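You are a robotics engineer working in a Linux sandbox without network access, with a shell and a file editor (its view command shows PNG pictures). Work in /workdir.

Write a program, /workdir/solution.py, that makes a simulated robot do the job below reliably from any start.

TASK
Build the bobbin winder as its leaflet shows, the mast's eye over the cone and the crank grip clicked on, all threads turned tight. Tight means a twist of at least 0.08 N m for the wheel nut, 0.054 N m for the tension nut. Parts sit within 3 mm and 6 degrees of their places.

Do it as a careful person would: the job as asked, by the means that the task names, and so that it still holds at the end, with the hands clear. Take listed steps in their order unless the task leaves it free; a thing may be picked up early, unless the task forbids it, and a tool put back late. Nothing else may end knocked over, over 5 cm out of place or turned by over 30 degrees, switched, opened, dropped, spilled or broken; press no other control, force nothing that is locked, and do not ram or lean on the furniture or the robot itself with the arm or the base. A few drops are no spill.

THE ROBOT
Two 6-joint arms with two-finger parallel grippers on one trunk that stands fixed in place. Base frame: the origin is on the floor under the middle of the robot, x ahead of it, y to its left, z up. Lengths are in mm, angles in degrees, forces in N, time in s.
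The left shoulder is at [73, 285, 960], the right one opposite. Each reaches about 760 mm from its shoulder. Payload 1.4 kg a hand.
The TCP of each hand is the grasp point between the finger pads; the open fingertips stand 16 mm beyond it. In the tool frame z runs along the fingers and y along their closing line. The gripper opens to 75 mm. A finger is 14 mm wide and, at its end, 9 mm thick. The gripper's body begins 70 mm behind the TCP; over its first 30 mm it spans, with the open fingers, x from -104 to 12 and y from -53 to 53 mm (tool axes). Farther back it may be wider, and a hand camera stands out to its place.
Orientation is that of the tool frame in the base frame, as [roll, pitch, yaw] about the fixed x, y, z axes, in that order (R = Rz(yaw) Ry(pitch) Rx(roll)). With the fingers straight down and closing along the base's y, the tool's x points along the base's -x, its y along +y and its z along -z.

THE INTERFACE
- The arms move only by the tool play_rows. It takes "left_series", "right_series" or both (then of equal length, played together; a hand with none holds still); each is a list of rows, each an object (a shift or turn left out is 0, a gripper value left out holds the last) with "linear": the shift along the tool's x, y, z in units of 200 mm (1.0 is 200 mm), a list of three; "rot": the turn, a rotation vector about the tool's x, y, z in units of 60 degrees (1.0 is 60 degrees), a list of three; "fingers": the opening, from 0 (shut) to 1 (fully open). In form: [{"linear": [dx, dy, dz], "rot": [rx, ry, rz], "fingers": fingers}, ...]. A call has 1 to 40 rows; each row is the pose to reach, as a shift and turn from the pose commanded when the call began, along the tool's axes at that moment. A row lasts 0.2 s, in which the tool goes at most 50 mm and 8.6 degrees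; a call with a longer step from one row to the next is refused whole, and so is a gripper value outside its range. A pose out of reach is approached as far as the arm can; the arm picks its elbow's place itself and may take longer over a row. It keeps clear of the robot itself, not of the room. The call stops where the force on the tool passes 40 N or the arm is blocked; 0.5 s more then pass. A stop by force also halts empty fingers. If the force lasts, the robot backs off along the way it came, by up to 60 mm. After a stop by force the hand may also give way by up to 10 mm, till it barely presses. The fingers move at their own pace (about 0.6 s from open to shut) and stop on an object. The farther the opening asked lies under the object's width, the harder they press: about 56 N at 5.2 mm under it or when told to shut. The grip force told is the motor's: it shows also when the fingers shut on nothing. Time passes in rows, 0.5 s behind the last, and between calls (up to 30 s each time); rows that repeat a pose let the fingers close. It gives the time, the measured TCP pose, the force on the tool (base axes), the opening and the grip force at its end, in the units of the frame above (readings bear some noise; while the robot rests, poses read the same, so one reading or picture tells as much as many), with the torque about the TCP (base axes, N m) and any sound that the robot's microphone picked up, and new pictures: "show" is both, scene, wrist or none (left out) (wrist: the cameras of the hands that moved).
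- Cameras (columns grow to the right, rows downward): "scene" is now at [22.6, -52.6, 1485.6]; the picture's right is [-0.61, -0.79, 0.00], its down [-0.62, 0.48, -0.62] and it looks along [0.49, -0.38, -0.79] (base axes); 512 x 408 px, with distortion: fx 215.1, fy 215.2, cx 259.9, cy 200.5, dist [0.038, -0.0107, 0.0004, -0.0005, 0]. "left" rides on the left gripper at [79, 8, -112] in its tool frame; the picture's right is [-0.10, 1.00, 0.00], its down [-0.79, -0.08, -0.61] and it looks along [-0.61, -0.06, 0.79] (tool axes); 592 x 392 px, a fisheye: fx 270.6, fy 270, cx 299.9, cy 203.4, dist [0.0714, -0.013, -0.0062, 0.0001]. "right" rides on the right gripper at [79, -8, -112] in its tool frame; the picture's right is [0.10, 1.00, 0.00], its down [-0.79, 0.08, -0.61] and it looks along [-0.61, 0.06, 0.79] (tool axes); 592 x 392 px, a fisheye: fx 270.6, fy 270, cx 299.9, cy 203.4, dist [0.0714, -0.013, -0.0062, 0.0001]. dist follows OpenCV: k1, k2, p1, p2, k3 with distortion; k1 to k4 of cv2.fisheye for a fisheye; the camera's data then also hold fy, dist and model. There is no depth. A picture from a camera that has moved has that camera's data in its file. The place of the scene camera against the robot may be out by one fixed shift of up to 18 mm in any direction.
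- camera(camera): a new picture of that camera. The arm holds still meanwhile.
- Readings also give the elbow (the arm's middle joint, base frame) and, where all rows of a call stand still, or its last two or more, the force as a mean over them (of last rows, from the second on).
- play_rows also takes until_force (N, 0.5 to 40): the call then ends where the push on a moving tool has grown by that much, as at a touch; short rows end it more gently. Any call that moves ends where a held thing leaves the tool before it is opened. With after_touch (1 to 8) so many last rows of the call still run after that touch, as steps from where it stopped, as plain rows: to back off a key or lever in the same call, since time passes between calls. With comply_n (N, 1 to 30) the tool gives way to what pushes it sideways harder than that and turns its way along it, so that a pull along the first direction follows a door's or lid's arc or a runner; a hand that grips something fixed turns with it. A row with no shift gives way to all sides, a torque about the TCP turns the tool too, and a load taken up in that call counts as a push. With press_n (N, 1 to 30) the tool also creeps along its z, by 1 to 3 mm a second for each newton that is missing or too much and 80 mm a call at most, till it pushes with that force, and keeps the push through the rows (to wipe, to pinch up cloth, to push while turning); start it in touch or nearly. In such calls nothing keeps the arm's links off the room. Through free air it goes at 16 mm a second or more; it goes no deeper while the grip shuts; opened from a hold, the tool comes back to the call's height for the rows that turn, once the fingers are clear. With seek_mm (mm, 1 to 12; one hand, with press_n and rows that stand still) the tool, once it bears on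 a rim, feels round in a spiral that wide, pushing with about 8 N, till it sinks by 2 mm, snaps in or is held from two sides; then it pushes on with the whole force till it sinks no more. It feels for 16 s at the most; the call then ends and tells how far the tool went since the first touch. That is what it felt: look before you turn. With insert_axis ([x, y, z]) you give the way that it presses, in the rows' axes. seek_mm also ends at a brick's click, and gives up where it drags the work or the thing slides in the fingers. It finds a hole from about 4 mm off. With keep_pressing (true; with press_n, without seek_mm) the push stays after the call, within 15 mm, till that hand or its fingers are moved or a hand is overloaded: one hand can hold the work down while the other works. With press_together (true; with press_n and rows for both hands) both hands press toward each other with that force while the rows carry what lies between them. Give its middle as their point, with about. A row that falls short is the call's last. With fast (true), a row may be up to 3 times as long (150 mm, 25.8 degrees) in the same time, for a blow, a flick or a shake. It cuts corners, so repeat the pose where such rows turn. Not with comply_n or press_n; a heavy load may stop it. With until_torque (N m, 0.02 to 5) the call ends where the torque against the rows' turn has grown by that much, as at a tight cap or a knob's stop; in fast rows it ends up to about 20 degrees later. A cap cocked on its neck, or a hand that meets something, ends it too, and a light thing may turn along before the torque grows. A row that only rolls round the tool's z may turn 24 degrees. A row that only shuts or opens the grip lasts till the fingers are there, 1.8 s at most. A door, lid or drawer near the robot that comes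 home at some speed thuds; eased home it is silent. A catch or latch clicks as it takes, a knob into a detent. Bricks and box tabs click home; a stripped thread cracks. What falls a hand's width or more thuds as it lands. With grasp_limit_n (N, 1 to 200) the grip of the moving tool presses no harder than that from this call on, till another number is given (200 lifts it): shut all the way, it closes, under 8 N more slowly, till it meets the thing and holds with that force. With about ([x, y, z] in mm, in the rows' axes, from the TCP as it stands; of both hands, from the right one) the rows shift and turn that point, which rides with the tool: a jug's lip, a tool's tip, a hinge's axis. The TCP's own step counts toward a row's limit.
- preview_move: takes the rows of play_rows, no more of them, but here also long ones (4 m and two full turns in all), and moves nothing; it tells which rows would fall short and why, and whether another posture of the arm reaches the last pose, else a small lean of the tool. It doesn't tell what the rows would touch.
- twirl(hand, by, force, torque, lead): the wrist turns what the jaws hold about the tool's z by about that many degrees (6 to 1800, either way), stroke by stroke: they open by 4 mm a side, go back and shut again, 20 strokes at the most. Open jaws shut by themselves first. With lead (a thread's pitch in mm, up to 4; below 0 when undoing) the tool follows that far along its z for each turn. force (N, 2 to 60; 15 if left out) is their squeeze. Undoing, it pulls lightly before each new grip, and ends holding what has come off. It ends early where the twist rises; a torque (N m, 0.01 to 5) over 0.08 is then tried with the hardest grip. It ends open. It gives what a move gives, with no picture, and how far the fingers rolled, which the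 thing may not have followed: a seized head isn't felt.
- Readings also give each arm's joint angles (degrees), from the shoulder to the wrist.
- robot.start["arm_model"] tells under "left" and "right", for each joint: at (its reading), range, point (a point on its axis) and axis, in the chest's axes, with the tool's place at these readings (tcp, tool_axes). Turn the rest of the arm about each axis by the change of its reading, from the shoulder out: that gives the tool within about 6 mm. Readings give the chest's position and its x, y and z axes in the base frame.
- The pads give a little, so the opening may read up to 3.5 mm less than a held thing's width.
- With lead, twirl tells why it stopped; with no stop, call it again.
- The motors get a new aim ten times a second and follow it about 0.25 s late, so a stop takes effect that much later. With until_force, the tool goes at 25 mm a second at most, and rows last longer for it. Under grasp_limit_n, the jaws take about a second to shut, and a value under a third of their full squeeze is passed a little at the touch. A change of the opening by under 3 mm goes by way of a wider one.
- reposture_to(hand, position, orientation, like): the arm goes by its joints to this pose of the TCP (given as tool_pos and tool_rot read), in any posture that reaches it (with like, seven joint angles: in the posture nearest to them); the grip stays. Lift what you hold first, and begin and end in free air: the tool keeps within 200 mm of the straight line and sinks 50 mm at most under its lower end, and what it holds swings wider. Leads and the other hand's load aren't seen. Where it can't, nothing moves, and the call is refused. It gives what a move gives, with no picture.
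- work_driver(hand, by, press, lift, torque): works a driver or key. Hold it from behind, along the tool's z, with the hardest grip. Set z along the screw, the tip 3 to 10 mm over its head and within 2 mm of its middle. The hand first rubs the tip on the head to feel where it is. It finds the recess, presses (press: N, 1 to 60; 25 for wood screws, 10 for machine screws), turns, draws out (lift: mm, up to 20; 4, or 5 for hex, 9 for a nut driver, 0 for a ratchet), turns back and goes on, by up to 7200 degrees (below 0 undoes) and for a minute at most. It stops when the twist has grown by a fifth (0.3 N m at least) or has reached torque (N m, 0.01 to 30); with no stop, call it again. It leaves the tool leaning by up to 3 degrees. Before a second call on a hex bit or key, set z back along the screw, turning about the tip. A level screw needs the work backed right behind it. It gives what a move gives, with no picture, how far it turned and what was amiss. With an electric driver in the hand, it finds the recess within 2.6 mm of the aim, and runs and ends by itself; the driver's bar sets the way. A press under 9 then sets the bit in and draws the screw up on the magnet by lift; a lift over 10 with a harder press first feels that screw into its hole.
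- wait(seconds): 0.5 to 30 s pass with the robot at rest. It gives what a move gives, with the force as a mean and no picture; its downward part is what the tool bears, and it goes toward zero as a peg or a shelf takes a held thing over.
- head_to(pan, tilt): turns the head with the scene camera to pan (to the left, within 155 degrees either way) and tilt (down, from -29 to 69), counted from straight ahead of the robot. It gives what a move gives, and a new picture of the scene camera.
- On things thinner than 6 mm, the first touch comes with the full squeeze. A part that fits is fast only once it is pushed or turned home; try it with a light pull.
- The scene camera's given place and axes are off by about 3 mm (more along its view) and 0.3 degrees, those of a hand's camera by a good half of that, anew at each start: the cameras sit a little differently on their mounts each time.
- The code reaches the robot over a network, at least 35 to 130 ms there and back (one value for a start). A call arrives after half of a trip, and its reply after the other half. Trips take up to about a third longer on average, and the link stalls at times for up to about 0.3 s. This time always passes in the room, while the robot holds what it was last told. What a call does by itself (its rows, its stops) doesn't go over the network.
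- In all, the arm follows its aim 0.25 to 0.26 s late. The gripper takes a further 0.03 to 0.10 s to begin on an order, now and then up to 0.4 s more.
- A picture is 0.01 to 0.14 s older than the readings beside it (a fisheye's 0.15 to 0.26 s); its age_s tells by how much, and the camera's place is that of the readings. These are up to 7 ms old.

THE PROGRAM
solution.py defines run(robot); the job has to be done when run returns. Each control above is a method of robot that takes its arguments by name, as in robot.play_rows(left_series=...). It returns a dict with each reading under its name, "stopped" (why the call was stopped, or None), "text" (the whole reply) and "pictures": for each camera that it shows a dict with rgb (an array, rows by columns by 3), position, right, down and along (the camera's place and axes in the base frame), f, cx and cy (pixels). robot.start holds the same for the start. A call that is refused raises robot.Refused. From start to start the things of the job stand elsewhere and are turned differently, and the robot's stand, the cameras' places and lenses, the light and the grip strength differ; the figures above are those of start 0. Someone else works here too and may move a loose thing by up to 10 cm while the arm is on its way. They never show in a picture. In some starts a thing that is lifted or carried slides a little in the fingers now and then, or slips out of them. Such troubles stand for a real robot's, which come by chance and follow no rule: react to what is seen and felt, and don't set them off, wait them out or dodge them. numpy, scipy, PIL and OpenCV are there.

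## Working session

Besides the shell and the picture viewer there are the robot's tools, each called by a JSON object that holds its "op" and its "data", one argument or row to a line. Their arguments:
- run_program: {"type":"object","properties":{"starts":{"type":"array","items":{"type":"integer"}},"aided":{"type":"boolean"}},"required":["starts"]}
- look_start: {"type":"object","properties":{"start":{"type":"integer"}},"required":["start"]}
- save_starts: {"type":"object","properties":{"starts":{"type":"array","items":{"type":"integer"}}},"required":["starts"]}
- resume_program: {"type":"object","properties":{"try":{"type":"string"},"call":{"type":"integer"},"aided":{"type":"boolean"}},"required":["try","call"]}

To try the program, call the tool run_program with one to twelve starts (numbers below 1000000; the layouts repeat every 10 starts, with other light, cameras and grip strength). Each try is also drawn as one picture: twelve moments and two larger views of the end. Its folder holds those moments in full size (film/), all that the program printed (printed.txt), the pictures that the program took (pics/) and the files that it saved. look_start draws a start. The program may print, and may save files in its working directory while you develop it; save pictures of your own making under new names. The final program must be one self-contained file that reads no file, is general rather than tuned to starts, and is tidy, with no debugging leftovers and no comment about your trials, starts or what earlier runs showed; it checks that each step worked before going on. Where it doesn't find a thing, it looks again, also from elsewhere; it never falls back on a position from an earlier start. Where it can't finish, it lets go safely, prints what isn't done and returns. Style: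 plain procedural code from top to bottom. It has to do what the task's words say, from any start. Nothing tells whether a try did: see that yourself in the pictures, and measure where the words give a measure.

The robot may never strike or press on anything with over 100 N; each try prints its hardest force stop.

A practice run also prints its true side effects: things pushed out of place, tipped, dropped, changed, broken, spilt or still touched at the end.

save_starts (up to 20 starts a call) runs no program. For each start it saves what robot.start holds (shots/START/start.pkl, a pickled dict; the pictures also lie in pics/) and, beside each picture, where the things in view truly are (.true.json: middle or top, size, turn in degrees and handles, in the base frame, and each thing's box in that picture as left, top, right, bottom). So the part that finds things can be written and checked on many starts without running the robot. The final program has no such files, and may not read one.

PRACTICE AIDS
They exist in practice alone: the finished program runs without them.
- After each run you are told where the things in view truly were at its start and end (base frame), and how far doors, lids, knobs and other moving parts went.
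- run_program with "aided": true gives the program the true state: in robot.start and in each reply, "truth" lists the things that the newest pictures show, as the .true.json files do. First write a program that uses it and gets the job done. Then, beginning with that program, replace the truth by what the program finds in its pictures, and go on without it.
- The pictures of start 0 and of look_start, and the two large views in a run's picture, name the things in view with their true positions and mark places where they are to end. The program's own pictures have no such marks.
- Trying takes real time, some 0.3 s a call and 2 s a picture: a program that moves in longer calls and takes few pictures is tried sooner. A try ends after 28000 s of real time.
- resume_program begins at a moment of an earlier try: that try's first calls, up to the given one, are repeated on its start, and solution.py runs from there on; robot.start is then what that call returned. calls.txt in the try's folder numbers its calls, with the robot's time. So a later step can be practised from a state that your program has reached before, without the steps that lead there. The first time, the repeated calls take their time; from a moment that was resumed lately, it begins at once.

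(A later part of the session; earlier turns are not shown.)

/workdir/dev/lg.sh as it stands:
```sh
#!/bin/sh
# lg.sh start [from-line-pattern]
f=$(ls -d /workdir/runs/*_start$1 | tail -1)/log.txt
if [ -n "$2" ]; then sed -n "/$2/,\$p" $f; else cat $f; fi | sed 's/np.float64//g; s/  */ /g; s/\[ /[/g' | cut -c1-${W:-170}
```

```bash
cd /workdir && W=190 dev/lg.sh 40
```

```text
[43 93] left [0. -1.7 1.5 -1.4 0. 0. -0.1 0.1 0.2 -0.1 -0.5 4.7 0. -0.5] 0
[43 93] right [0. -1.1 1.3 -0.7 -2.2 0.6 -0.1 0.1 0. -0.3 0.6 -3.1 0. -0.7] 9
[43 93] base off [0. 0. -0.25 8.02 -0.52 0. ] wall 592.0
[43 93] find wheel True 8 [1.3 4.2 -0.1 0. -162. ]
[45 102] find cone True 9 [3.6 2.8 0.4 0. 121. ]
[47 110] find board True 10 [397.7 57.7 -71. 92. 159. ]
[47 110] find block True 10 [68.8 -79.1 -71. 92. 159. ]
[49 117] find rod True 11 [-0.5 0.4 -0.4 0. 1. ]
[49 117] find washer True 11 [1.3 -0.1 -0.4 0. 2. ]
[49 117] find disc True 11 [1.3 0.5 -0.5 0. 2. ]
[49 117] find disc True 11 [1. 1. -0.5 0. 2. ]
[49 117] find seat True 11 [1.7 3.5 -0. 0. 157. ]
[53 133] find crank grip True 13 [1. 0.3 -0. 0. -159. ]
[53 133] find bobbin True 13 [1.4 1.4 -0. 0. 66. ]
[53 133] find tension nut True 13 [2. 1.5 -0. 0. -11. ]
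[53 133] find tyre True 13 [1.4 1. -0.4 0. -44. ]
[53 133] find wheel nut True 13 [0.4 2.1 -0.5 0. 107. ]
[53 133] find mast True 13 [-2.8 1. 5.6 92. 159. ]
[55 143] find spindle True 14 [-0.5 1.2 -0.5 0. 148. ]
[57 149] find spring True 15 [2.6 1.1 -0. 0. 129. ]
[57 149] CHECKPOINT survey
[57 149] STEP 0 washer 0
[59 156] see washer inspect sc 0.93 col 0.94 moved [-0.2 -0.9 0.6]
[59 156] pick washer right tilt 25 at [-0. 4. 15.]
[61 160] see washer pick sc 0.77 col 0.78 moved [1. 0.6 0.9]
[64 164] see washer pick sc 0.76 col 0.69 moved [-1.2 -0.6 0.5]
[67 168] see washer pick sc 0.69 col 0.69 moved [-0.6 -0.1 0.5]
[70 172] see washer pick sc 0.71 col 0.7 moved [0. -0.4 -0.1]
[73 176] see washer pick sc 0.7 col 0.7 moved [0.6 0.5 -0.4]
[76 180] picked w 20.3 sc 0.71 slip [0.2 0. 0. 0.1 -0.2 0.3] err [0.7 1. -2.1 0. 1. ]
[78 184] near [-0.4 -0.2 19.3] true [-0.4 0.8 18.5 0. -20. ] lean 0.2 slip [0.1 -0.2 0.4] sc 0.74 0.75 F [-1. 0. -0.]
[81 188] near [-0.5 -0. 4.2] true [-0.4 0.8 3.5 0. -20. ] lean 0.2 slip [-0. -0.2 0.3] sc 0.71 0.74 F [-0. 1. 0.]
[83 191] touch [-0.2 0.4 -4.7] true [-0.2 1.8 -5.5 0. -20. ] lean 0.3 slip [-0. -0.2 0.3] sc 0.76 0.73 F [-1. -0. 3.]
[86 195] near [0.8 -1.2 4.2] true [0.5 -0.3 3.5 0. -20. ] lean 0.7 slip [-0.1 -0.2 0.3] sc 0.67 0.74 F [0. -0. -0.]
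[89 199] near [0.4 -0.3 6. ] true [0.6 0.7 5.5 0. -21. ] lean 0.2 slip [-0. -0.2 0.3] sc 0.71 0.73 F [-1. 0. -1.]
[92 203] near [0.3 0.3 6.1] true [-0.2 1.8 5.5 0. -20. ] lean 0.2 slip [-0. -0.2 0.3] sc 0.69 0.73 F [0. -0. -1.]
[95 207] near [0.2 -1.6 3.9] true [0.5 -0.3 3.5 0. -21. ] lean 0.3 slip [-0.1 -0.2 0.3] sc 0.68 0.75 F [-1. -0. 0.]
[98 212] near [0.1 -1.2 2.8] true [-0.5 -0.2 2.5 0. -20. ] lean 0.2 slip [-0. -0.2 0.3] sc 0.72 0.73 F [1. 1. 0.]
[100 214] touch [0.3 -0.2 -5.1] true [-0.4 0.8 -5.5 0. -20. ] lean 0.4 slip [0.1 -0.2 0.3] sc 0.74 0.73 F [-2. -0. 1.]
[102 217] touch [-0.1 -0.1 -29.9] true [-0.5 -0.2 -29.5 13. -36. ] lean 10.6 slip [0. -0. -0.] sc 0.69 0.65 F [-2. 1. 2.]
[105 224] touch [0.1 -0.1 -34.2] true [-0.5 -0.2 -34.5 13. -36. ] lean 11.0 slip [-0.1 0. -0. ] sc 0.76 0.67 F [-1. 1. 3.]
[109 229] mounted washer 0.73 86 [52.1 -0.1 20.4] lean 0.5
[109 229] seated True true [-0.4 0.8 20.5 0. -37. ]
[109 229] CHECKPOINT washer
[109 229] STEP 1 wheel 0
[111 234] see wheel inspect sc 0.77 col 0.86 moved [1.8 -1.8 1.8]
[111 234] see wheel inspect sc 0.76 col 0.88 moved [0.2 -0.2 1.8]
[111 234] pick wheel right tilt 41 at [2. 5. 30.]
[113 236] see wheel pick sc 0.75 col 0.84 moved [0.3 0.6 1.5]
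[116 241] see wheel pick sc 0.67 col 0.69 moved [-0.6 1.6 0.5]
[119 245] see wheel pick sc 0.68 col 0.71 moved [0.6 -0.1 0.5]
[122 249] picked w 25.1 sc 0.64 slip [-0.2 -0. -0. -0. -0.3 -0.1] err [1.3 2. -2.7 1. -161. ]
[124 255] near [2.1 -1.7 18.4] true [0.5 -0.3 18. 1. -42. ] lean 0.8 slip [0.1 0.3 0.1] sc 0.7 0.71 F [1. 0. -1.]
[127 260] near [0. 0.2 3.8] true [-1.2 2. 3. 0. -42. ] lean 0.1 slip [0. 0.1 0. ] sc 0.64 0.67 F [0. 0. -0.]
[129 262] touch [0.3 0.6 0.9] true [-0.2 1.8 0. 1. -42. ] lean 0.8 slip [0.1 0.2 0. ] sc 0.67 0.65 F [-3. -1. 5.]
[132 267] near [0.7 -3. 4. ] true [-0.7 -1.2 3. 0. -42. ] lean 0.1 slip [0.1 0.2 0. ] sc 0.66 0.64 F [0. -0. -2.]
[135 271] near [0. -2.1 5.6] true [-0.7 -1.2 5. 0. -42. ] lean 0.2 slip [0.1 0.1 -0. ] sc 0.66 0.67 F [-0. 0. -1.]
[138 275] near [1.5 -1.1 5.1] true [0.6 0.7 4. 0. -42. ] lean 0.3 slip [0. 0.2 0. ] sc 0.66 0.65 F [0. -0. -1.]
[141 279] near [1.2 -2.3 4.2] true [0.3 -1.3 3. 0. -42. ] lean 0.2 slip [0. 0.1 0. ] sc 0.66 0.63 F [0. -1. -1.]
[144 283] near [1.2 -2.9 2.2] true [0.3 -1.3 2. 0. -42. ] lean 0.1 slip [0.1 0.2 0. ] sc 0.66 0.62 F [1. -0. 0.]
[146 286] touch [1.2 -1.4 -5.4] true [0.5 -0.3 -6. 0. -42. ] lean 0.3 slip [0.1 0.2 -0. ] sc 0.67 0.63 F [-0. 0. -0.]
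[148 289] touch [0.2 0.6 -32.4] true [0.5 -0.3 -32. 0. -42. ] lean 1.0 slip [-0.1 -0. -0. ] sc 0.65 0.65 F [-0. 0. 2.]
[152 293] mounted wheel 0.65 560 [52.3 -0.2 25.1] lean 0.4
[152 293] seated True true [-0.5 -0.2 25. 0. -42. ]
[152 293] CHECKPOINT wheel
[152 293] STEP 2 wheel nut 0
[154 299] see wheel nut inspect sc 0.69 col 0.43 moved [-0.3 0.2 0.3]
[154 299] pick wheel nut right tilt 25 at [-3. 3. 19.]
[156 303] see wheel nut pick sc 0.77 col 0.82 moved [1.5 -1.2 0.3]
[159 308] see wheel nut pick sc 0.71 col 0.8 moved [-0.6 -0.6 0.1]
[162 311] picked w 19.6 sc 0.75 slip [-0.3 -0.2 -0. 0.2 0. 0.1] err [-0.3 1. 0.1 0. 105. ]
[164 318] near [2.5 1.2 21.2] true [2.6 0.4 22.5 1. -137. ] lean 0.5 slip [0.1 -0. 0.1] sc 0.78 0.76 F [-2. 0. 1.]
[167 322] near [-1. 0.4 -0.7] true [0.5 -0.3 0.5 0. -138. ] lean 0.7 slip [0.2 -0.1 0.1] sc 0.67 0.69 F [2. -0. -1.]
[170 326] near [0.8 -2.9 4.2] true [0.2 -2.3 4.5 1. -139. ] lean 1.0 slip [0.1 -0. 0.1] sc 0.7 0.62 F [1. -1. -0.]
[173 331] near [1. 0.3 4.3] true [1.5 -0.4 5.5 1. -138. ] lean 0.2 slip [0.2 -0.1 0.1] sc 0.7 0.71 F [-1. -0. 0.]
[176 335] near [1.2 -0.1 4.5] true [1.5 -0.4 4.5 1. -139. ] lean 0.0 slip [0.2 -0. 0.1] sc 0.71 0.65 F [1. 0. 0.]
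[179 339] near [0.6 0.3 4.5] true [1.6 0.5 4.5 1. -139. ] lean 0.2 slip [0.2 -0. 0.1] sc 0.71 0.66 F [1. 0. 0.]
[181 341] touch [-0.1 0. -0.7] true [0.6 0.7 0.5 0. -139. ] lean 0.4 slip [0.2 -0.1 0.1] sc 0.68 0.61 F [0. 0. 3.]
[182 346] stroke -150.0 M [-0.02, -0.19, -0.02] lag [-0. -0.1 1.1 -1. 0.2 -0. ] w 19.1 None
[184 348] touch [1.1 0.2 -0.9] true [0.6 0.7 -0.5 0. 71. ] lean 0.1 slip [0.2 0. 0.1] sc 0.78 0.7 F [-2. -1. -5.]
[189 363] stroke -150.0 M [0.03, -0.07, 0.02] lag [-0.1 0.1 -0.2 0.2 -0.3 0.2] w 20.6 None
[193 376] stroke -150.0 M [0.01, 0.04, 0.02] lag [-0.1 0.8 -1.1 0.8 -0.1 0.1] w 21.4 None
[197 388] stroke -150.0 M [-0.02, -0.08, 0.03] lag [-0.1 0. -0.1 0.2 -0.2 0.1] w 19.5 None
[201 401] stroke -150.0 M [0.03, 0.06, 0.03] lag [-0.1 0.7 -0.7 0.5 -0.4 -0.2] w 20.8 None
[205 414] stroke -150.0 M [-0.01, 0.11, 0.03] lag [-0.1 0.3 -0.3 0.5 -0.4 -0.5] w 21.0 None
[209 427] stroke -150.0 M [0.04, 0.02, 0.04] lag [-0.2 0.3 -0.3 0.2 -0. 0.2] w 19.8 None
[213 440] stroke -150.0 M [0.0, -0.01, 0.01] lag [-0.2 1. -1.7 1.2 -0.1 0. ] w 21.2 None
[217 453] stroke -150.0 M [0.05, 0.04, -0.01] lag [-0.2 0.4 -0.6 0.4 -0.3 -0. ] w 21.4 None
[221 466] stroke -150.0 M [0.03, 0.01, 0.02] lag [-0.2 0.7 -1.8 1.6 -0.4 -0.1] w 20.0 None
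[225 479] stroke -150.0 M [0.01, 0.04, 0.02] lag [-0.2 0.2 -0.6 0.6 -0.4 -0. ] w 20.9 None
[229 492] stroke -150.0 M [0.02, 0.0, 0.04] lag [-0.1 0.7 -1.4 1. -0.1 0.1] w 21.4 None
[233 504] stroke -150.0 M [0.02, -0.02, 0.04] lag [-0.1 0.2 -0.5 0.5 -0.3 -0. ] w 20.0 None
[237 516] TEXT stopped in row 11 (right hand): the torque grew by the amount asked; the commanded pose is now the measured one ['stopped in row 11 (right hand): the torque grew by the amount
[237 516] stroke -150.0 M [0.02, -0.01, -0.12] lag [0. 0. 0. 0. 0. 0.] w 19.9 stopped in row 11 (right hand): the torque grew by the amount asked; the commanded pose is now the measured one
[241 520] mounted wheel nut 0.72 123 [52.2 0.1 51.2] lean 0.3
[241 520] seated True true [0.6 0.7 51.5 0. 11. ]
[241 520] CHECKPOINT wheel nut
[241 520] STEP 3 crank grip 0
[243 525] see crank grip inspect sc 0.72 col 0.92 moved [-1.3 -0.1 -0. ]
[243 525] pick crank grip right tilt 15 at [-2. 0. 34.]
[245 528] see crank grip pick sc 0.71 col 0.9 moved [0.3 0.3 0.2]
[247 532] see crank grip pick sc 0.81 col 0.88 moved [-0.4 0.2 0.2]
[250 535] picked w 15.1 sc 0.8 slip [0. 0.4 0. -0.5 0.1 -0.3] err [0.9 0.8 0.3 0. -159. ]
[252 538] near [0.1 -0.9 20.8] true [0.1 -0.6 21.1 0. -180. ] lean 0.5 slip [-0.6 -0. -0.4] sc 0.82 0.78 F [0. 1. 0.]
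[255 542] near [-1. -0.2 1.5] true [-1.6 -0.3 1.9 0. 179. ] lean 0.3 slip [-0.5 0. -0.3] sc 0.8 0.76 F [1. -1. 0.]
[258 547] near [0.7 -0.8 1.3] true [0.5 -0.6 1.7 0. -180. ] lean 0.4 slip [-0.5 0. -0.4] sc 0.79 0.77 F [0. 0. -0.]
[261 551] near [0.3 -0.2 4.3] true [-0.4 -0.4 4.5 0. 179. ] lean 0.1 slip [-0.5 -0. -0.3] sc 0.79 0.76 F [0. -0. -1.]
[263 554] touch [0.8 1. -7.1] true [0.7 0.7 -6.6 0. 179. ] lean 0.3 slip [-0.5 0. -0.3] sc 0.76 0.79 F [-1. 0. -1.]
[264 557] TEXT None ['heard: snap']
[264 557] push 8 F [0.6 -0.7 3.7] tool [552.9 -278.6 807.5]
[266 562] push 14 F [-0.4 -0.1 11.1] tool [551.5 -279. 805.9]
[268 567] push 22 F [0.4 -0.2 19.6] tool [550.4 -279.2 804.5]
[270 573] push 30 F [0.5 0.6 26. ] tool [546.9 -279.8 799.2]
[271 576] TROUBLE the crank grip didn't click
[272 578] TEXT None ['heard: pop']
[279 592] laid crank grip [460. -376. 740.] err [1.2 1. 0. 0. -153. ]
[279 592] STEP 3 crank grip 1
[281 595] see crank grip inspect sc 0.73 col 0.93 moved [-1.2 -0.6 -0.1]
[281 595] pick crank grip right tilt 15 at [-2. 1. 34.]
[283 599] see crank grip pick sc 0.72 col 0.87 moved [0.7 0.1 0.3]
[286 604] see crank grip pick sc 0.77 col 0.88 moved [-0.4 -0.1 0.2]
[289 608] see crank grip pick sc 0.78 col 0.88 moved [-0.2 0.1 0.2]
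[292 612] picked w 15.0 sc 0.88 slip [0.1 -0. -0. -0. -0.1 -0. ] err [0.3 2.2 -0.4 0. -153. ]
[294 615] near [-1.7 -0.9 21.3] true [-1. -0.3 21.4 0. -175. ] lean 0.4 slip [-0. -0.1 -0.1] sc 0.78 0.78 F [-1. 0. 0.]
[297 619] near [-0.1 -0.2 3. ] true [0.3 0.2 3.1 0. -176. ] lean 0.2 slip [0.1 -0.1 -0. ] sc 0.77 0.77 F [-1. 1. 0.]
[299 622] touch [0.4 1. -0.2] true [0.6 1.1 -0.3 0. -176. ] lean 0.5 slip [-0. -0. -0.] sc 0.71 0.77 F [-0. -0. 3.]
[302 626] near [0.9 -2.6 -0. ] true [0.6 -2.2 -0.1 1. -176. ] lean 0.6 slip [0.1 -0.1 -0.1] sc 0.77 0.74 F [-1. -1. 0.]
[305 631] near [0.3 -0.3 6.3] true [0.1 0.7 5.8 1. -176. ] lean 0.4 slip [-0. -0.1 -0. ] sc 0.72 0.77 F [-0. 0. -0.]
[307 634] touch [0.8 0.7 -0.3] true [0.7 0.9 -0.3 0. -176. ] lean 0.3 slip [-0. -0. -0.] sc 0.78 0.75 F [-0. -0. 4.]
[310 638] near [-0.7 -1.6 0.8] true [-1.6 -1.3 0.6 1. -176. ] lean 0.5 slip [-0.1 -0. -0. ] sc 0.77 0.62 F [0. 0. 1.]
[313 643] near [1.9 0.8 6.2] true [1.9 1. 5.9 1. -176. ] lean 0.7 slip [-0.1 -0.1 -0.1] sc 0.75 0.76 F [0. -1. -1.]
[316 647] near [0.1 0.9 7.7] true [0.1 1.2 7.9 0. -176. ] lean 0.3 slip [-0. -0.1 -0.1] sc 0.73 0.78 F [0. 1. 0.]
[319 651] near [-0.6 0.4 6.1] true [-0. 1.3 5.8 0. -176. ] lean 0.2 slip [-0. -0.1 -0.1] sc 0.78 0.77 F [-0. 0. 1.]
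[321 654] near [0.3 -0.1 4.2] true [0.2 0.1 3.7 0. -176. ] lean 0.4 slip [0.1 -0.1 -0. ] sc 0.79 0.76 F [1. -0. -1.]
[323 656] touch [0.6 0.4 -0.5] true [0.8 1.3 -0.5 0. -176. ] lean 0.5 slip [0. 0.1 -0. ] sc 0.73 0.78 F [0. 1. 4.]
[326 661] near [0.8 -2.8 1.7] true [1.1 -2.3 1.7 1. -176. ] lean 0.5 slip [-0. -0. -0.] sc 0.77 0.75 F [-0. -0. -0.]
[329 665] near [0.2 0.1 4.5] true [0.7 0.4 4.5 0. -176. ] lean 0.1 slip [-0. -0. -0.1] sc 0.8 0.75 F [-3. 1. 0.]
[331 668] touch [0.9 1.8 -0.4] true [1.3 1.7 -0.5 0. -176. ] lean 0.4 slip [0. -0. -0.] sc 0.74 0.75 F [0. 0. 5.]
[334 673] near [0.9 -2.3 -0.3] true [1.4 -1.5 -0.2 1. -177. ] lean 0.5 slip [-0. -0. -0.1] sc 0.77 0.75 F [1. 0. 0.]
[336 675] near [-0.2 -0.4 2.8] true [0.4 -0.3 2.5 0. -176. ] lean 0.2 slip [0.1 -0. -0.1] sc 0.72 0.77 F [2. 1. 1.]
[338 678] touch [0.4 2.1 -0.3] true [0.2 2.3 -0.5 0. -176. ] lean 0.5 slip [0.1 0. -0. ] sc 0.78 0.75 F [1. 1. 2.]
[341 682] near [0.6 0.5 5.7] true [0.8 0.5 5.7 0. -176. ] lean 0.1 slip [-0. -0.1 -0.1] sc 0.76 0.75 F [0. -0. 0.]
[343 685] near [-0.2 -0. 4.4] true [-0.1 0.6 4.6 1. -176. ] lean 0.5 slip [0. -0.1 -0. ] sc 0.77 0.75 F [0. 1. 0.]
[345 688] touch [0.6 -0.3 -0.6] true [0.6 0.4 -0.6 0. -177. ] lean 0.5 slip [-0. 0.1 -0.1] sc 0.74 0.77 F [2. 1. 4.]
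[348 692] near [-0.7 -1.6 -0.3] true [0. -1.2 -0.7 0. -176. ] lean 0.1 slip [0. 0. -0.] sc 0.74 0.77 F [1. 0. -0.]
[351 697] near [1. 1. 6.] true [1. 1.4 5.6 0. -176. ] lean 0.2 slip [-0. -0.1 -0.1] sc 0.72 0.76 F [1. 1. 1.]
[354 701] near [1.1 -0.4 3.1] true [1.7 0.6 3.5 1. -177. ] lean 0.2 slip [0.1 -0. -0. ] sc 0.76 0.76 F [0. 1. -1.]
[357 705] near [0.6 -0.2 4.1] true [0.5 0.5 4.2 0. -176. ] lean 0.1 slip [0.1 -0. -0. ] sc 0.77 0.64 F [2. 0. 0.]
[360 710] near [0.1 1. 6.3] true [-0.8 1.8 5.9 0. -177. ] lean 0.1 slip [-0.2 -0.1 -0.1] sc 0.74 0.6 F [0. -0. 0.]
[362 712] touch [0.4 2.1 -0.8] true [-0.4 2.5 -1. 0. -177. ] lean 0.3 slip [0. 0. -0.] sc 0.77 0.59 F [0. 1. 3.]
[365 717] near [1.5 0.5 4.2] true [-0.1 1.1 4.1 1. -177. ] lean 0.9 slip [0. -0. -0.1] sc 0.75 0.56 F [0. -1. -0.]
[368 721] near [-0.1 0.1 4.8] true [0.5 1. 4.4 0. -177. ] lean 0.3 slip [-0.1 -0.1 -0.1] sc 0.76 0.76 F [-2. -0. 0.]
[370 724] touch [0.6 1.1 -0.7] true [1.2 1.1 -0.7 0. -177. ] lean 0.3 slip [0. 0. -0.1] sc 0.75 0.76 F [-0. 0. 2.]
[370 724] TROUBLE the crank grip didn't go on
[378 739] laid crank grip [460. -376. 740.] err [1.5 3. 0. 0. -156. ]
[378 739] CHECKPOINT crank grip
[378 739] END cpu 106.7
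```

```bash
cd /workdir && W=175 dev/lg.sh 43 | grep -v "see \| near\| find .* True" | cut -c1-175 | head -120
```

```text
[43 84] left [0.5 -0.6 1.1 0.7 -0. -0.5 -0.1 0.1 0.1 0.3 -1.1 2.1 0.1 -0.9] 7
[43 84] right [0.8 -0.9 1.1 -0.9 -0.8 2.2 -0.3 0.1 -0.3 -0.3 2. -4. 0.1 -0.8] 9
[43 84] base off [0. 0. 0.58 -1.99 -0.22 0. ] wall 608.0
[49 125] CHECKPOINT survey
[49 125] STEP 4 spindle 0
[51 130] pick spindle right tilt 10 at [2. 0. 29.]
[59 141] picked w 16.7 sc 0.48 slip [0.1 0. -0. 0.2 0.1 0.1] err [-1.6 0.1 -0.1 0. -172. ]
[66 153] touch [-3.4 0. -7.2] true [-0.2 -1. -4.5 1. -121. ] lean 0.3 slip [-0.1 0.3 -0. ] sc 0.59 0.63 F [-3. 0. 0.]
[68 155] touch [-1.2 0. -9.5] true [-0.2 -1. -6.5 1. -121. ] lean 0.5 slip [0.1 0.2 0. ] sc 0.59 0.64 F [0. 1. 5.]
[72 160] mounted spindle 0.69 185 [108.2 -0.2 19. ] lean 0.8
[72 160] seated True true [-0.2 -1. 20.5 0. -121. ]
[72 160] CHECKPOINT spindle
[72 160] STEP 5 tyre 0
[74 166] pick tyre right tilt 20 at [2. 2. 19.]
[84 179] picked w 25.6 sc 0.77 slip [-0.1 0.2 -0. 0.1 0.1 0. ] err [-2. 1.9 -1.1 0. -139. ]
[93 194] touch [-0.4 -0.2 -9.7] true [-0.5 -1.1 -7.9 0. -89. ] lean 0.4 slip [0.2 0.1 0.1] sc 0.62 0.56 F [-1. -1. 0.]
[95 196] touch [0.7 -0.1 -17.7] true [-0.8 -1.1 -16.9 0. -89. ] lean 0.6 slip [-0.2 -0. -0.1] sc 0.6 0.56 F [1. 0. 4.]
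[99 202] mounted tyre 0.7 95 [108.8 0.1 21.4] lean 0.4
[99 202] seated True true [0.5 -1.2 24.5 0. -89. ]
[99 202] CHECKPOINT tyre
[99 202] STEP 6 bobbin 0
[101 208] pick bobbin right tilt 10 at [2. -0. 18.]
[109 218] picked w 18.0 sc 0.73 slip [0.1 0.2 -0. -0.1 0.1 -0. ] err [-0.1 1.9 -1.2 0. 141. ]
[128 244] touch [1. 0.6 0.9] true [1.9 -0.3 1. 0. 92. ] lean 0.1 slip [-0.2 0. -0.1] sc 0.82 0.79 F [0. -0. 2.]
[142 262] touch [0.7 -0.6 -8.2] true [1.4 -1.1 -8.9 1. 92. ] lean 0.3 slip [-0.1 -0.1 -0. ] sc 0.68 0.76 F [-2. 2. -0.]
[144 264] touch [1.3 -0.1 -15.2] true [1.4 -0.3 -14. 1. 93. ] lean 0.2 slip [-0.1 -0.2 0. ] sc 0.69 0.77 F [-0. -0. 2.]
[148 269] mounted bobbin 0.68 111 [108. -0.2 42.3] lean 0.7
[148 269] seated True true [0.9 -0.3 42. 0. 93. ]
[148 269] CHECKPOINT bobbin
[148 269] STEP 7 disc 0
[150 276] pick disc right tilt 15 at [-2. 1. 15.]
[164 295] picked w 25.1 sc 0.55 slip [-0.2 -0.4 0. 0.3 -0.2 0.4] err [-3.3 0.8 -2. 2. 9. ]
[174 308] touch [0.2 -0.2 2. ] true [-0. 2. 0.3 3. -39. ] lean 0.3 slip [0.5 -0.2 0.5] sc 0.52 0.8 F [-1. -1. 8.]
[182 319] touch [0.9 -0.5 2. ] true [1. 1. 0.3 3. -40. ] lean 0.8 slip [0.4 -0.1 0.4] sc 0.51 0.8 F [0. 0. 5.]
[199 341] touch [0.7 -2.7 -6.8] true [1. -1. -7.7 3. -39. ] lean 0.5 slip [0.3 0.2 0.1] sc 0.52 0.77 F [0. 0. 0.]
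[201 344] touch [0.7 -0.7 -32.6] true [-0. -1. -31.7 2. -40. ] lean 0.3 slip [0. -0.1 0. ] sc 0.51 0.59 F [-0. -0. 5.]
[205 348] mounted disc 0.71 99 [-24.7 -25.1 31.7] lean 0.6
[205 348] seated True true [-0. -1. 32.5 0. -39. ]
[205 348] CHECKPOINT disc
[205 348] STEP 8 disc 0
[207 353] pick disc right tilt 20 at [-1. 3. 15.]
[217 367] picked w 24.4 sc 0.69 slip [-0. 0.1 0. 0.2 -0.2 0.2] err [-0.4 1.5 -0.7 4. 8. ]
[230 384] touch [0.2 0.7 1.7] true [0. 2. 0.3 1. 7. ] lean 0.1 slip [-0.1 0.4 -0.3] sc 0.74 0.81 F [-2. 0. 8.]
[238 395] touch [0.4 -1. -8.1] true [0. 0. -9.7 1. 7. ] lean 1.0 slip [0.1 0.4 -0.3] sc 0.66 0.77 F [-0. 0. 0.]
[240 397] touch [-0.5 1.1 -26.6] true [0. 0. -26.7 1. 7. ] lean 0.8 slip [-0.1 -0. 0. ] sc 0.67 0.8 F [-0. -0. 3.]
[244 402] mounted disc 0.7 97 [-24.8 -25. 37.7] lean 0.5
[244 402] seated True true [0. 0. 37.5 0. 7. ]
[244 402] CHECKPOINT disc
[244 402] STEP 9 spring 0
[246 406] pick spring right tilt 20 at [3. 1. 21.]
[253 415] picked w 9.9 sc 0.59 slip [-0.1 0.1 0. -0. -0.1 -0. ] err [-1.7 2.1 -0. 0. -113. ]
[259 424] touch [2. 1.1 -9.5] true [0. -0. -8.2 0. 168. ] lean 9.8 slip [0. -0. 0.] sc 0.72 0.75 F [-0. -0. 0.]
[261 428] touch [2.1 1.3 -23.4] true [0. -0. -22.2 0. 168. ] lean 9.5 slip [0.2 -0.2 0. ] sc 0.66 0.69 F [1. -0. 2.]
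[265 432] mounted spring 0.67 62 [-25. -25.1 42.2] lean 0.4
[265 432] seated True true [0. -0. 42. 0. 168.]
[265 432] CHECKPOINT spring
[265 432] STEP 10 tension nut 0
[267 437] pick tension nut right tilt 20 at [3. -1. 19.]
[279 451] picked w 15.4 sc 0.71 slip [0.1 0.4 -0. 0.1 0.1 0. ] err [0.6 2.7 -2.7 0. -127. ]
[288 467] touch [0.2 0.2 0.8] true [0. 1. -0.2 0. 24. ] lean 0.3 slip [0.2 0.1 0.1] sc 0.74 0.69 F [-1. -0. 4.]
[289 470] stroke -50.0 M [0.14, 0.07, 0.06] lag [-0.2 0.6 -0. -0.8 0.5 -1. ] w 15.4 None
[291 472] touch [0.1 -0.1 1.1] true [0. 1. -0.2 0. -25. ] lean 0.6 slip [0.2 0.1 0.1] sc 0.71 0.68 F [-0. -1. -1.]
[296 480] stroke -50.0 M [-0.03, 0.03, 0.01] lag [0.1 0.3 -0.6 0.6 -0. -0.6] w 16.1 None
[300 488] stroke -50.0 M [0.03, 0.04, 0.01] lag [0. -0. -0.2 0.2 0. -0.3] w 16.0 None
[304 495] stroke -50.0 M [0.01, -0.09, 0.04] lag [0.1 0.1 -0.4 0.3 0. -0.6] w 16.1 None
[308 502] stroke -50.0 M [0.0, -0.01, 0.01] lag [0.1 -0.1 0. -0.1 -0.1 -0.4] w 16.1 None
[312 510] stroke -50.0 M [0.02, 0.02, -0.02] lag [0.1 -0.1 0. -0. -0. -0.3] w 16.3 None
[316 517] stroke -50.0 M [-0.04, 0.01, 0.0] lag [0.1 -0.1 -0. 0.1 -0.1 -0.5] w 16.4 None
[320 525] stroke -50.0 M [-0.01, 0.0, 0.04] lag [0.1 -0. -0.1 0.1 0.1 -0.4] w 16.2 None
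[324 532] stroke -50.0 M [0.01, 0.03, -0.03] lag [0.1 -0.2 0.1 -0.1 0. -0.3] w 16.2 None
[328 540] stroke -50.0 M [0.01, 0.0, 0.02] lag [0.1 -0.3 0.5 -0.5 -0.1 -0.3] w 16.0 None
[332 547] stroke -50.0 M [-0.01, 0.03, 0.04] lag [0. 0.1 -0.2 0.1 0.1 -0.4] w 16.2 None
[336 554] stroke -50.0 M [-0.07, 0.0, 0.02] lag [0.1 0. -0.2 0.1 -0.1 -0.5] w 16.2 None
[340 562] stroke -50.0 M [-0.06, 0.05, 0.03] lag [0.1 0.1 -0.3 0.1 -0. -0.6] w 16.3 None
[344 570] stroke -50.0 M [0.04, -0.07, 0.0] lag [0.1 -0.2 0.1 -0.1 -0. -0.3] w 15.9 None
[348 577] stroke -50.0 M [-0.02, 0.03, 0.03] lag [0.1 -0. -0.1 0.1 -0.1 -0.5] w 16.2 None
[352 585] stroke -50.0 M [-0.04, -0.02, -0.02] lag [0.2 -0.2 0. -0.1 -0.1 -0.5] w 16.0 None
[356 592] stroke -50.0 M [-0.03, -0.01, 0.02] lag [0.1 -0.3 0.4 -0.5 0.2 -0.5] w 16.3 None
[360 600] stroke -50.0 M [-0.01, -0.01, 0.02] lag [0.1 -0.2 0.1 -0. -0. -0.3] w 16.2 None
[364 608] stroke -50.0 M [0.02, 0.03, 0.01] lag [-0.1 -0.6 0.7 -0.5 0.1 0. ] w 16.2 None
[368 615] stroke -50.0 M [0.0, -0.04, 0.01] lag [0.1 -0.7 1. -0.8 -0. -0. ] w 16.1 None
[372 623] stroke -50.0 M [0.04, -0.11, 0.0] lag [0.1 -0.6 0.6 -0.5 -0.1 -0.2] w 15.8 None
[376 630] stroke -50.0 M [0.03, -0.08, 0.0] lag [0.1 -0.8 1.2 -1. 0. -0. ] w 16.3 None
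[380 638] stroke -50.0 M [-0.05, 0.01, 0.04] lag [0. -0.3 0.3 -0.4 0.2 -0.3] w 16.4 None
[384 645] stroke -50.0 M [0.0, 0.02, -0.02] lag [0.1 -0.3 0.3 -0.3 -0.1 -0.5] w 16.2 None
[388 652] stroke -50.0 M [-0.01, 0.03, 0.01] lag [0. -0.3 0.3 -0.2 -0.1 -0.4] w 16.1 None
[392 660] stroke -50.0 M [0.0, 0.04, 0.03] lag [0.1 -0.1 -0.2 0.3 -0.1 -0.3] w 16.4 None
[396 667] stroke -50.0 M [0.0, 0.04, 0.0] lag [0.2 -0.2 0.2 -0.1 -0.3 -0.1] w 16.4 None
[400 675] stroke -50.0 M [0.03, -0.01, 0.01] lag [0.1 -0.6 0.8 -0.7 -0.1 -0. ] w 16.2 None
[404 682] stroke -50.0 M [0.01, 0.01, 0.02] lag [0.1 -0.2 0.1 -0.1 -0. -0.3] w 16.2 None
[408 690] stroke -50.0 M [0.02, -0.06, 0.03] lag [0.1 -0.2 0.1 -0.1 -0. -0.4] w 16.4 None
[412 697] stroke -50.0 M [0.0, -0.06, 0.02] lag [0.1 -0.3 0.2 -0.2 0.2 -0.3] w 16.2 None
[416 705] stroke -50.0 M [-0.02, -0.04, 0.0] lag [-0. -0.3 0.2 -0.3 0. -0.4] w 16.1 None
[420 712] stroke -50.0 M [-0.08, 0.06, -0.01] lag [0.2 -0.1 -0.2 0.2 -0.2 -0.4] w 16.1 None
[424 720] stroke -50.0 M [-0.05, 0.04, 0.01] lag [0.2 -0. -0.1 -0. -0.1 -0.5] w 15.9 None
[428 727] stroke -50.0 M [0.02, -0.11, 0.02] lag [0.1 -0.5 0.6 -0.6 0.1 -0.1] w 16.1 None
[432 734] stroke -50.0 M [-0.03, 0.03, 0.04] lag [0.1 -0.2 -0. -0.1 0.3 -0.3] w 16.2 None
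[436 742] stroke -50.0 M [0.02, -0.05, 0.02] lag [0.2 -0.6 0.8 -0.8 0.2 -0.2] w 16.1 None
[440 750] stroke -50.0 M [0.0, -0.1, 0.02] lag [0.2 -0.6 0.8 -0.6 -0.2 -0.3] w 16.1 None
[444 757] stroke -50.0 M [-0.1, 0.04, 0.02] lag [0.1 -0. -0. -0. -0.2 -0.4] w 16.2 None
[448 764] stroke -50.0 M [0.03, -0.08, 0.0] lag [0.1 -0.5 0.4 -0.3 0. -0. ] w 16.3 None
[452 773] stroke -50.0 M [0.01, -0.06, -0.01] lag [0.1 -0.6 0.8 -0.7 -0.1 -0.2] w 16.6 None
[456 780] stroke -50.0 M [-0.01, 0.01, -0.01] lag [0. -0. -0.3 0.2 0.3 -0.4] w 16.2 None
[460 788] stroke -50.0 M [-0.09, 0.02, -0.05] lag [0.2 0.1 -0.5 0.5 -0.2 -0.5] w 16.0 None
[464 795] stroke -50.0 M [-0.06, 0.05, -0.01] lag [0.1 0.2 -0.7 0.7 -0.1 -0.4] w 16.3 None
[468 802] stroke -50.0 M [0.05, -0.11, 0.11] lag [0.1 -0.1 -0.2 0.1 0. -0.7] w 16.3 None
[472 810] TEXT stopped in row 5 (right hand): the torque grew by the amount asked; the commanded pose is now the measured one ['stopped in row 5 (right hand): the torque grew 
[472 810] stroke -50.0 M [0.0, -0.04, -0.05] lag [0. 0. 0. 0. 0. 0.] w 16.1 stopped in row 5 (right hand): the torque grew by the amount asked; the commanded pose is now the m
[476 814] mounted tension nut 0.82 90 [-24.7 -25.1 60.5] lean 0.8
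[476 814] seated False true [0. 0. 58. 0. 132.]
[476 814] STEP 10 tension nut 1
[478 820] pick tension nut right tilt 5 at [0. 1. 19.]
[485 830] TROUBLE something holds the right arm back
[487 832] TROUBLE in recover something holds the right arm back
[487 832] END cpu 105.97
```

```bash
cd /workdir && W=175 dev/lg.sh 47 | grep -v " find .* True" | awk '!/ near/ || ++n%3==0' | head -90
```

```text
[43 94] left [0.6 -1.1 1.9 0.1 0.5 -0.8 0. 0.2 0.1 1.7 -1.4 2.9 0.4 -1.2] 6
[43 94] right [1.9 -1.4 0.7 -0.8 -2.5 -0.4 -0.1 0. -0.2 -0.1 -0.1 0.8 0.1 -0.1] 10
[43 94] base off [0. 0. 1.16 7.27 1.92 0. ] wall 586.0
[45 118] CHECKPOINT survey
[45 118] STEP 11 rod 0
[47 128] see rod inspect sc 0.79 col 0.68 moved [-0.1 0.3 0. ]
[47 128] pick rod right tilt 21 at [1. 3. 52.]
[49 131] see rod pick sc 0.83 col 0.64 moved [0.1 0.3 0.1]
[52 136] see rod pick sc 0.8 col 0.7 moved [0.4 -0.1 -0.2]
[55 140] see rod pick sc 0.81 col 0.7 moved [-0.8 -1.1 -0.5]
[58 144] see rod pick sc 0.77 col 0.72 moved [0.8 0.3 0.3]
[61 148] see rod pick sc 0.77 col 0.71 moved [-0.1 -0.7 0.1]
[64 152] picked w 4.9 sc 0.66 slip [0.5 -0.3 0. 0.1 0. 0.4] err [2.3 1.1 0.5 1. -166. ]
[72 164] near [-1.2 -0.4 3.9] true [-1.2 0. 6.5 1. -141. ] lean 0.1 slip [0.2 0. -0.1] sc 0.63 0.75 F [-0. 0. -0.]
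[79 173] touch [0.7 -0.7 -7.7] true [0.7 0.7 -6.5 0. -141. ] lean 0.3 slip [-0.1 -0.9 0.7] sc 0.7 0.74 F [1. 0. 1.]
[81 174] touch [0.6 -1.3 -15.5] true [0.7 0.7 -14.5 0. -141. ] lean 0.4 slip [-0.1 -0.1 0.1] sc 0.78 0.75 F [0. 0. 2.]
[85 179] mounted rod 0.71 114 [-94.9 -4.9 6.6] lean 0.2
[85 179] seated True true [0.7 0.7 5.5 0. -141. ]
[85 179] CHECKPOINT rod
[85 179] STEP 12 seat 0
[87 184] see seat inspect sc 0.79 col 0.89 moved [-0.6 0.9 2.3]
[87 184] pick seat right tilt 10 at [-2. 0. 27.]
[89 187] see seat pick sc 0.73 col 0.6 moved [1.5 -0.5 1.6]
[91 190] see seat pick sc 0.68 col 0.31 moved [-0.3 0.5 -0.1]
[94 194] see seat pick sc 0.63 col 0.28 moved [-0.2 -0.8 -0.1]
[97 198] picked w 20.6 sc 0.75 slip [0.1 0.8 0. -0. 0.1 0.2] err [0.6 0. -1.4 0. -137. ]
[99 202] near [0.2 -0.6 21.6] true [1. -0.3 20.4 1. -124. ] lean 1.6 slip [0.3 0. 0.1] sc 0.77 0.79 F [-1. -0. -0.]
[107 213] near [-0.4 -0.7 4.2] true [-0.2 -0.8 3.4 0. -152. ] lean 0.1 slip [0.1 0.1 0.2] sc 0.74 0.79 F [0. -1. 0.]
[115 224] touch [-0.2 -0.2 -10.6] true [0.4 0.1 -10.5 1. -152. ] lean 0.1 slip [0.2 0.1 0.1] sc 0.66 0.76 F [-0. 0. -0.]
[117 228] touch [0.4 -0.9 -71. ] true [1. -0.3 -71.6 1. -152. ] lean 1.7 slip [0.4 -0.1 -0. ] sc 0.72 0.77 F [0. 1. 3.]
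[121 233] mounted seat 0.72 280 [-94.7 -5. 21.5] lean 1.3
[121 233] seated True true [1.1 -0.5 20. 0. -152. ]
[121 233] CHECKPOINT seat
[121 233] STEP 13 cone 0
[123 238] see cone inspect sc 0.73 col 0.5 moved [-1.4 -0.1 2.1]
[123 238] pick cone right tilt 5 at [-1. 0. 62.]
[125 241] see cone pick sc 0.76 col 0.5 moved [-0.3 -0.3 1.7]
[127 244] see cone pick sc 0.66 col 0.57 moved [-0.8 0.3 -0.4]
[130 248] see cone pick sc 0.66 col 0.56 moved [0.1 -1. 0.3]
[133 252] see cone pick sc 0.68 col 0.57 moved [0.4 0.3 0.1]
[136 256] see cone pick sc 0.71 col 0.58 moved [-0.5 0.8 -0. ]
[139 260] picked w 30.5 sc 0.64 slip [0.3 0.1 0. -0.3 0.3 -0. ] err [0.1 -1.2 -1.6 1. -120. ]
[141 263] near [-0. 1.1 18.3] true [0.7 0.6 16.9 1. -107. ] lean 0.3 slip [-0.2 0.3 -0.1] sc 0.65 0.77 F [-1. 0. 1.]
[146 270] touch [-1. -0.8 -8. ] true [0.3 -1.6 -9.1 0. -107. ] lean 0.3 slip [-0.3 0.2 -0.1] sc 0.66 0.79 F [-1. -0. -0.]
[148 274] touch [-0.8 -1.9 -66.1] true [0.6 -2.6 -67.1 1. -107. ] lean 0.3 slip [-0.2 -0.1 0. ] sc 0.67 0.78 F [1. -1. 4.]
[152 279] mounted cone 0.38 333 [-95.6 -5.2 22.5] lean 0.1
[152 279] seated False true [-0.1 -3.1 24.5 0. -107. ]
[152 279] STEP 13 cone 1
[154 283] see cone inspect sc 0.71 col 0.52 moved [1.7 -0.4 -0.1]
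[154 283] pick cone right tilt 15 at [-2. 0. 62.]
[156 286] see cone pick sc 0.68 col 0.51 moved [0.5 0.5 -0.4]
[159 291] see cone pick sc 0.65 col 0.61 moved [-0.8 -0.1 -0.3]
[162 295] picked w 30.6 sc 0.61 slip [0. 0.3 -0. -0.3 0.1 0.1] err [0.7 -1.5 -1.6 1. -107. ]
[167 301] near [-0.6 1. 3.2] true [0.4 0.5 1.9 0. -107. ] lean 0.3 slip [-0.4 0.2 0.1] sc 0.62 0.78 F [1. 0. 1.]
[175 312] touch [0.1 -0.8 -7.9] true [0.4 -1.6 -9.1 0. -107. ] lean 0.3 slip [-0.4 0.2 0.1] sc 0.62 0.78 F [0. 1. 0.]
[177 316] touch [-0.6 -1.6 -66.5] true [0.7 -2.6 -67.1 0. -107. ] lean 0.1 slip [-0.2 -0.2 0. ] sc 0.65 0.74 F [1. -0. 4.]
[181 322] mounted cone 0.29 349 [-95.3 -4.9 22.2] lean 0.6
[181 322] seated False true [-0.2 -3.1 24.5 0. -107. ]
[181 322] CHECKPOINT cone
[181 322] STEP 14 mast 0
[183 328] see mast inspect sc 0.62 col 0.92 moved [0.9 3.1 2.5]
[185 331] see mast inspect sc 0.55 col 0.91 moved [0.4 -1.2 -2.7]
[185 331] pick mast right tilt 7 at [5. -7. 127.]
[187 351] see mast pick sc 0.67 col 0.89 moved [2.4 -1.9 -0.5]
[189 355] see mast pick sc 0.64 col 0.88 moved [0.2 0.4 0.5]
[193 360] picked w 2.2 sc 0.64 slip [0.6 0.5 -0. -0.7 1.5 0.2] err [4.2 3.6 4.6 92. 131. ]
[200 373] laid mast [278. -531. 746.] err [-5.6 1.9 0.9 92. -122. ]
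[202 378] see mast inspect sc 0.6 col 0.92 moved [-5.3 -4.7 2. ]
[204 382] see mast inspect sc 0.6 col 0.91 moved [1.9 -2.6 2.3]
[204 382] pick mast right tilt 37 at [4. -6. 63.]
[206 404] see mast pick sc 0.76 col 0.95 moved [-0. 1.8 0.2]
[209 409] see mast pick sc 0.69 col 0.95 moved [-0.2 0.7 -0.9]
[212 413] see mast pick sc 0.68 col 0.94 moved [0.1 0.2 0.3]
[215 417] see mast pick sc 0.66 col 0.93 moved [-0.1 0.2 -0. ]
[218 421] see mast pick sc 0.67 col 0.94 moved [-0.2 0.7 0.7]
[220 424] TROUBLE the fingers missed the mast
[222 427] STEP 14 mast 1
[224 432] see mast inspect sc 0.55 col 0.93 moved [-4.4 2. -0. ]
[226 436] see mast inspect sc 0.58 col 0.92 moved [2.9 -3.9 -0.4]
[226 436] pick mast right tilt 38 at [4. -6. 63.]
[228 457] see mast pick sc 0.6 col 0.92 moved [-0.2 -1.3 -0.6]
[231 462] see mast pick sc 0.42 col 0.89 moved [-0. -0.8 -0.3]
[234 466] see mast pick sc 0.4 col 0.9 moved [-0.4 -0.3 -0.4]
[237 470] see mast pick sc 0.38 col 0.9 moved [0.8 0.6 -1.7]
[240 474] see mast pick sc 0.42 col 0.91 moved [0.1 -0.7 -1.3]
[242 477] TROUBLE the fingers missed the mast
[244 480] CHECKPOINT mast
[244 480] END cpu 127.4
```

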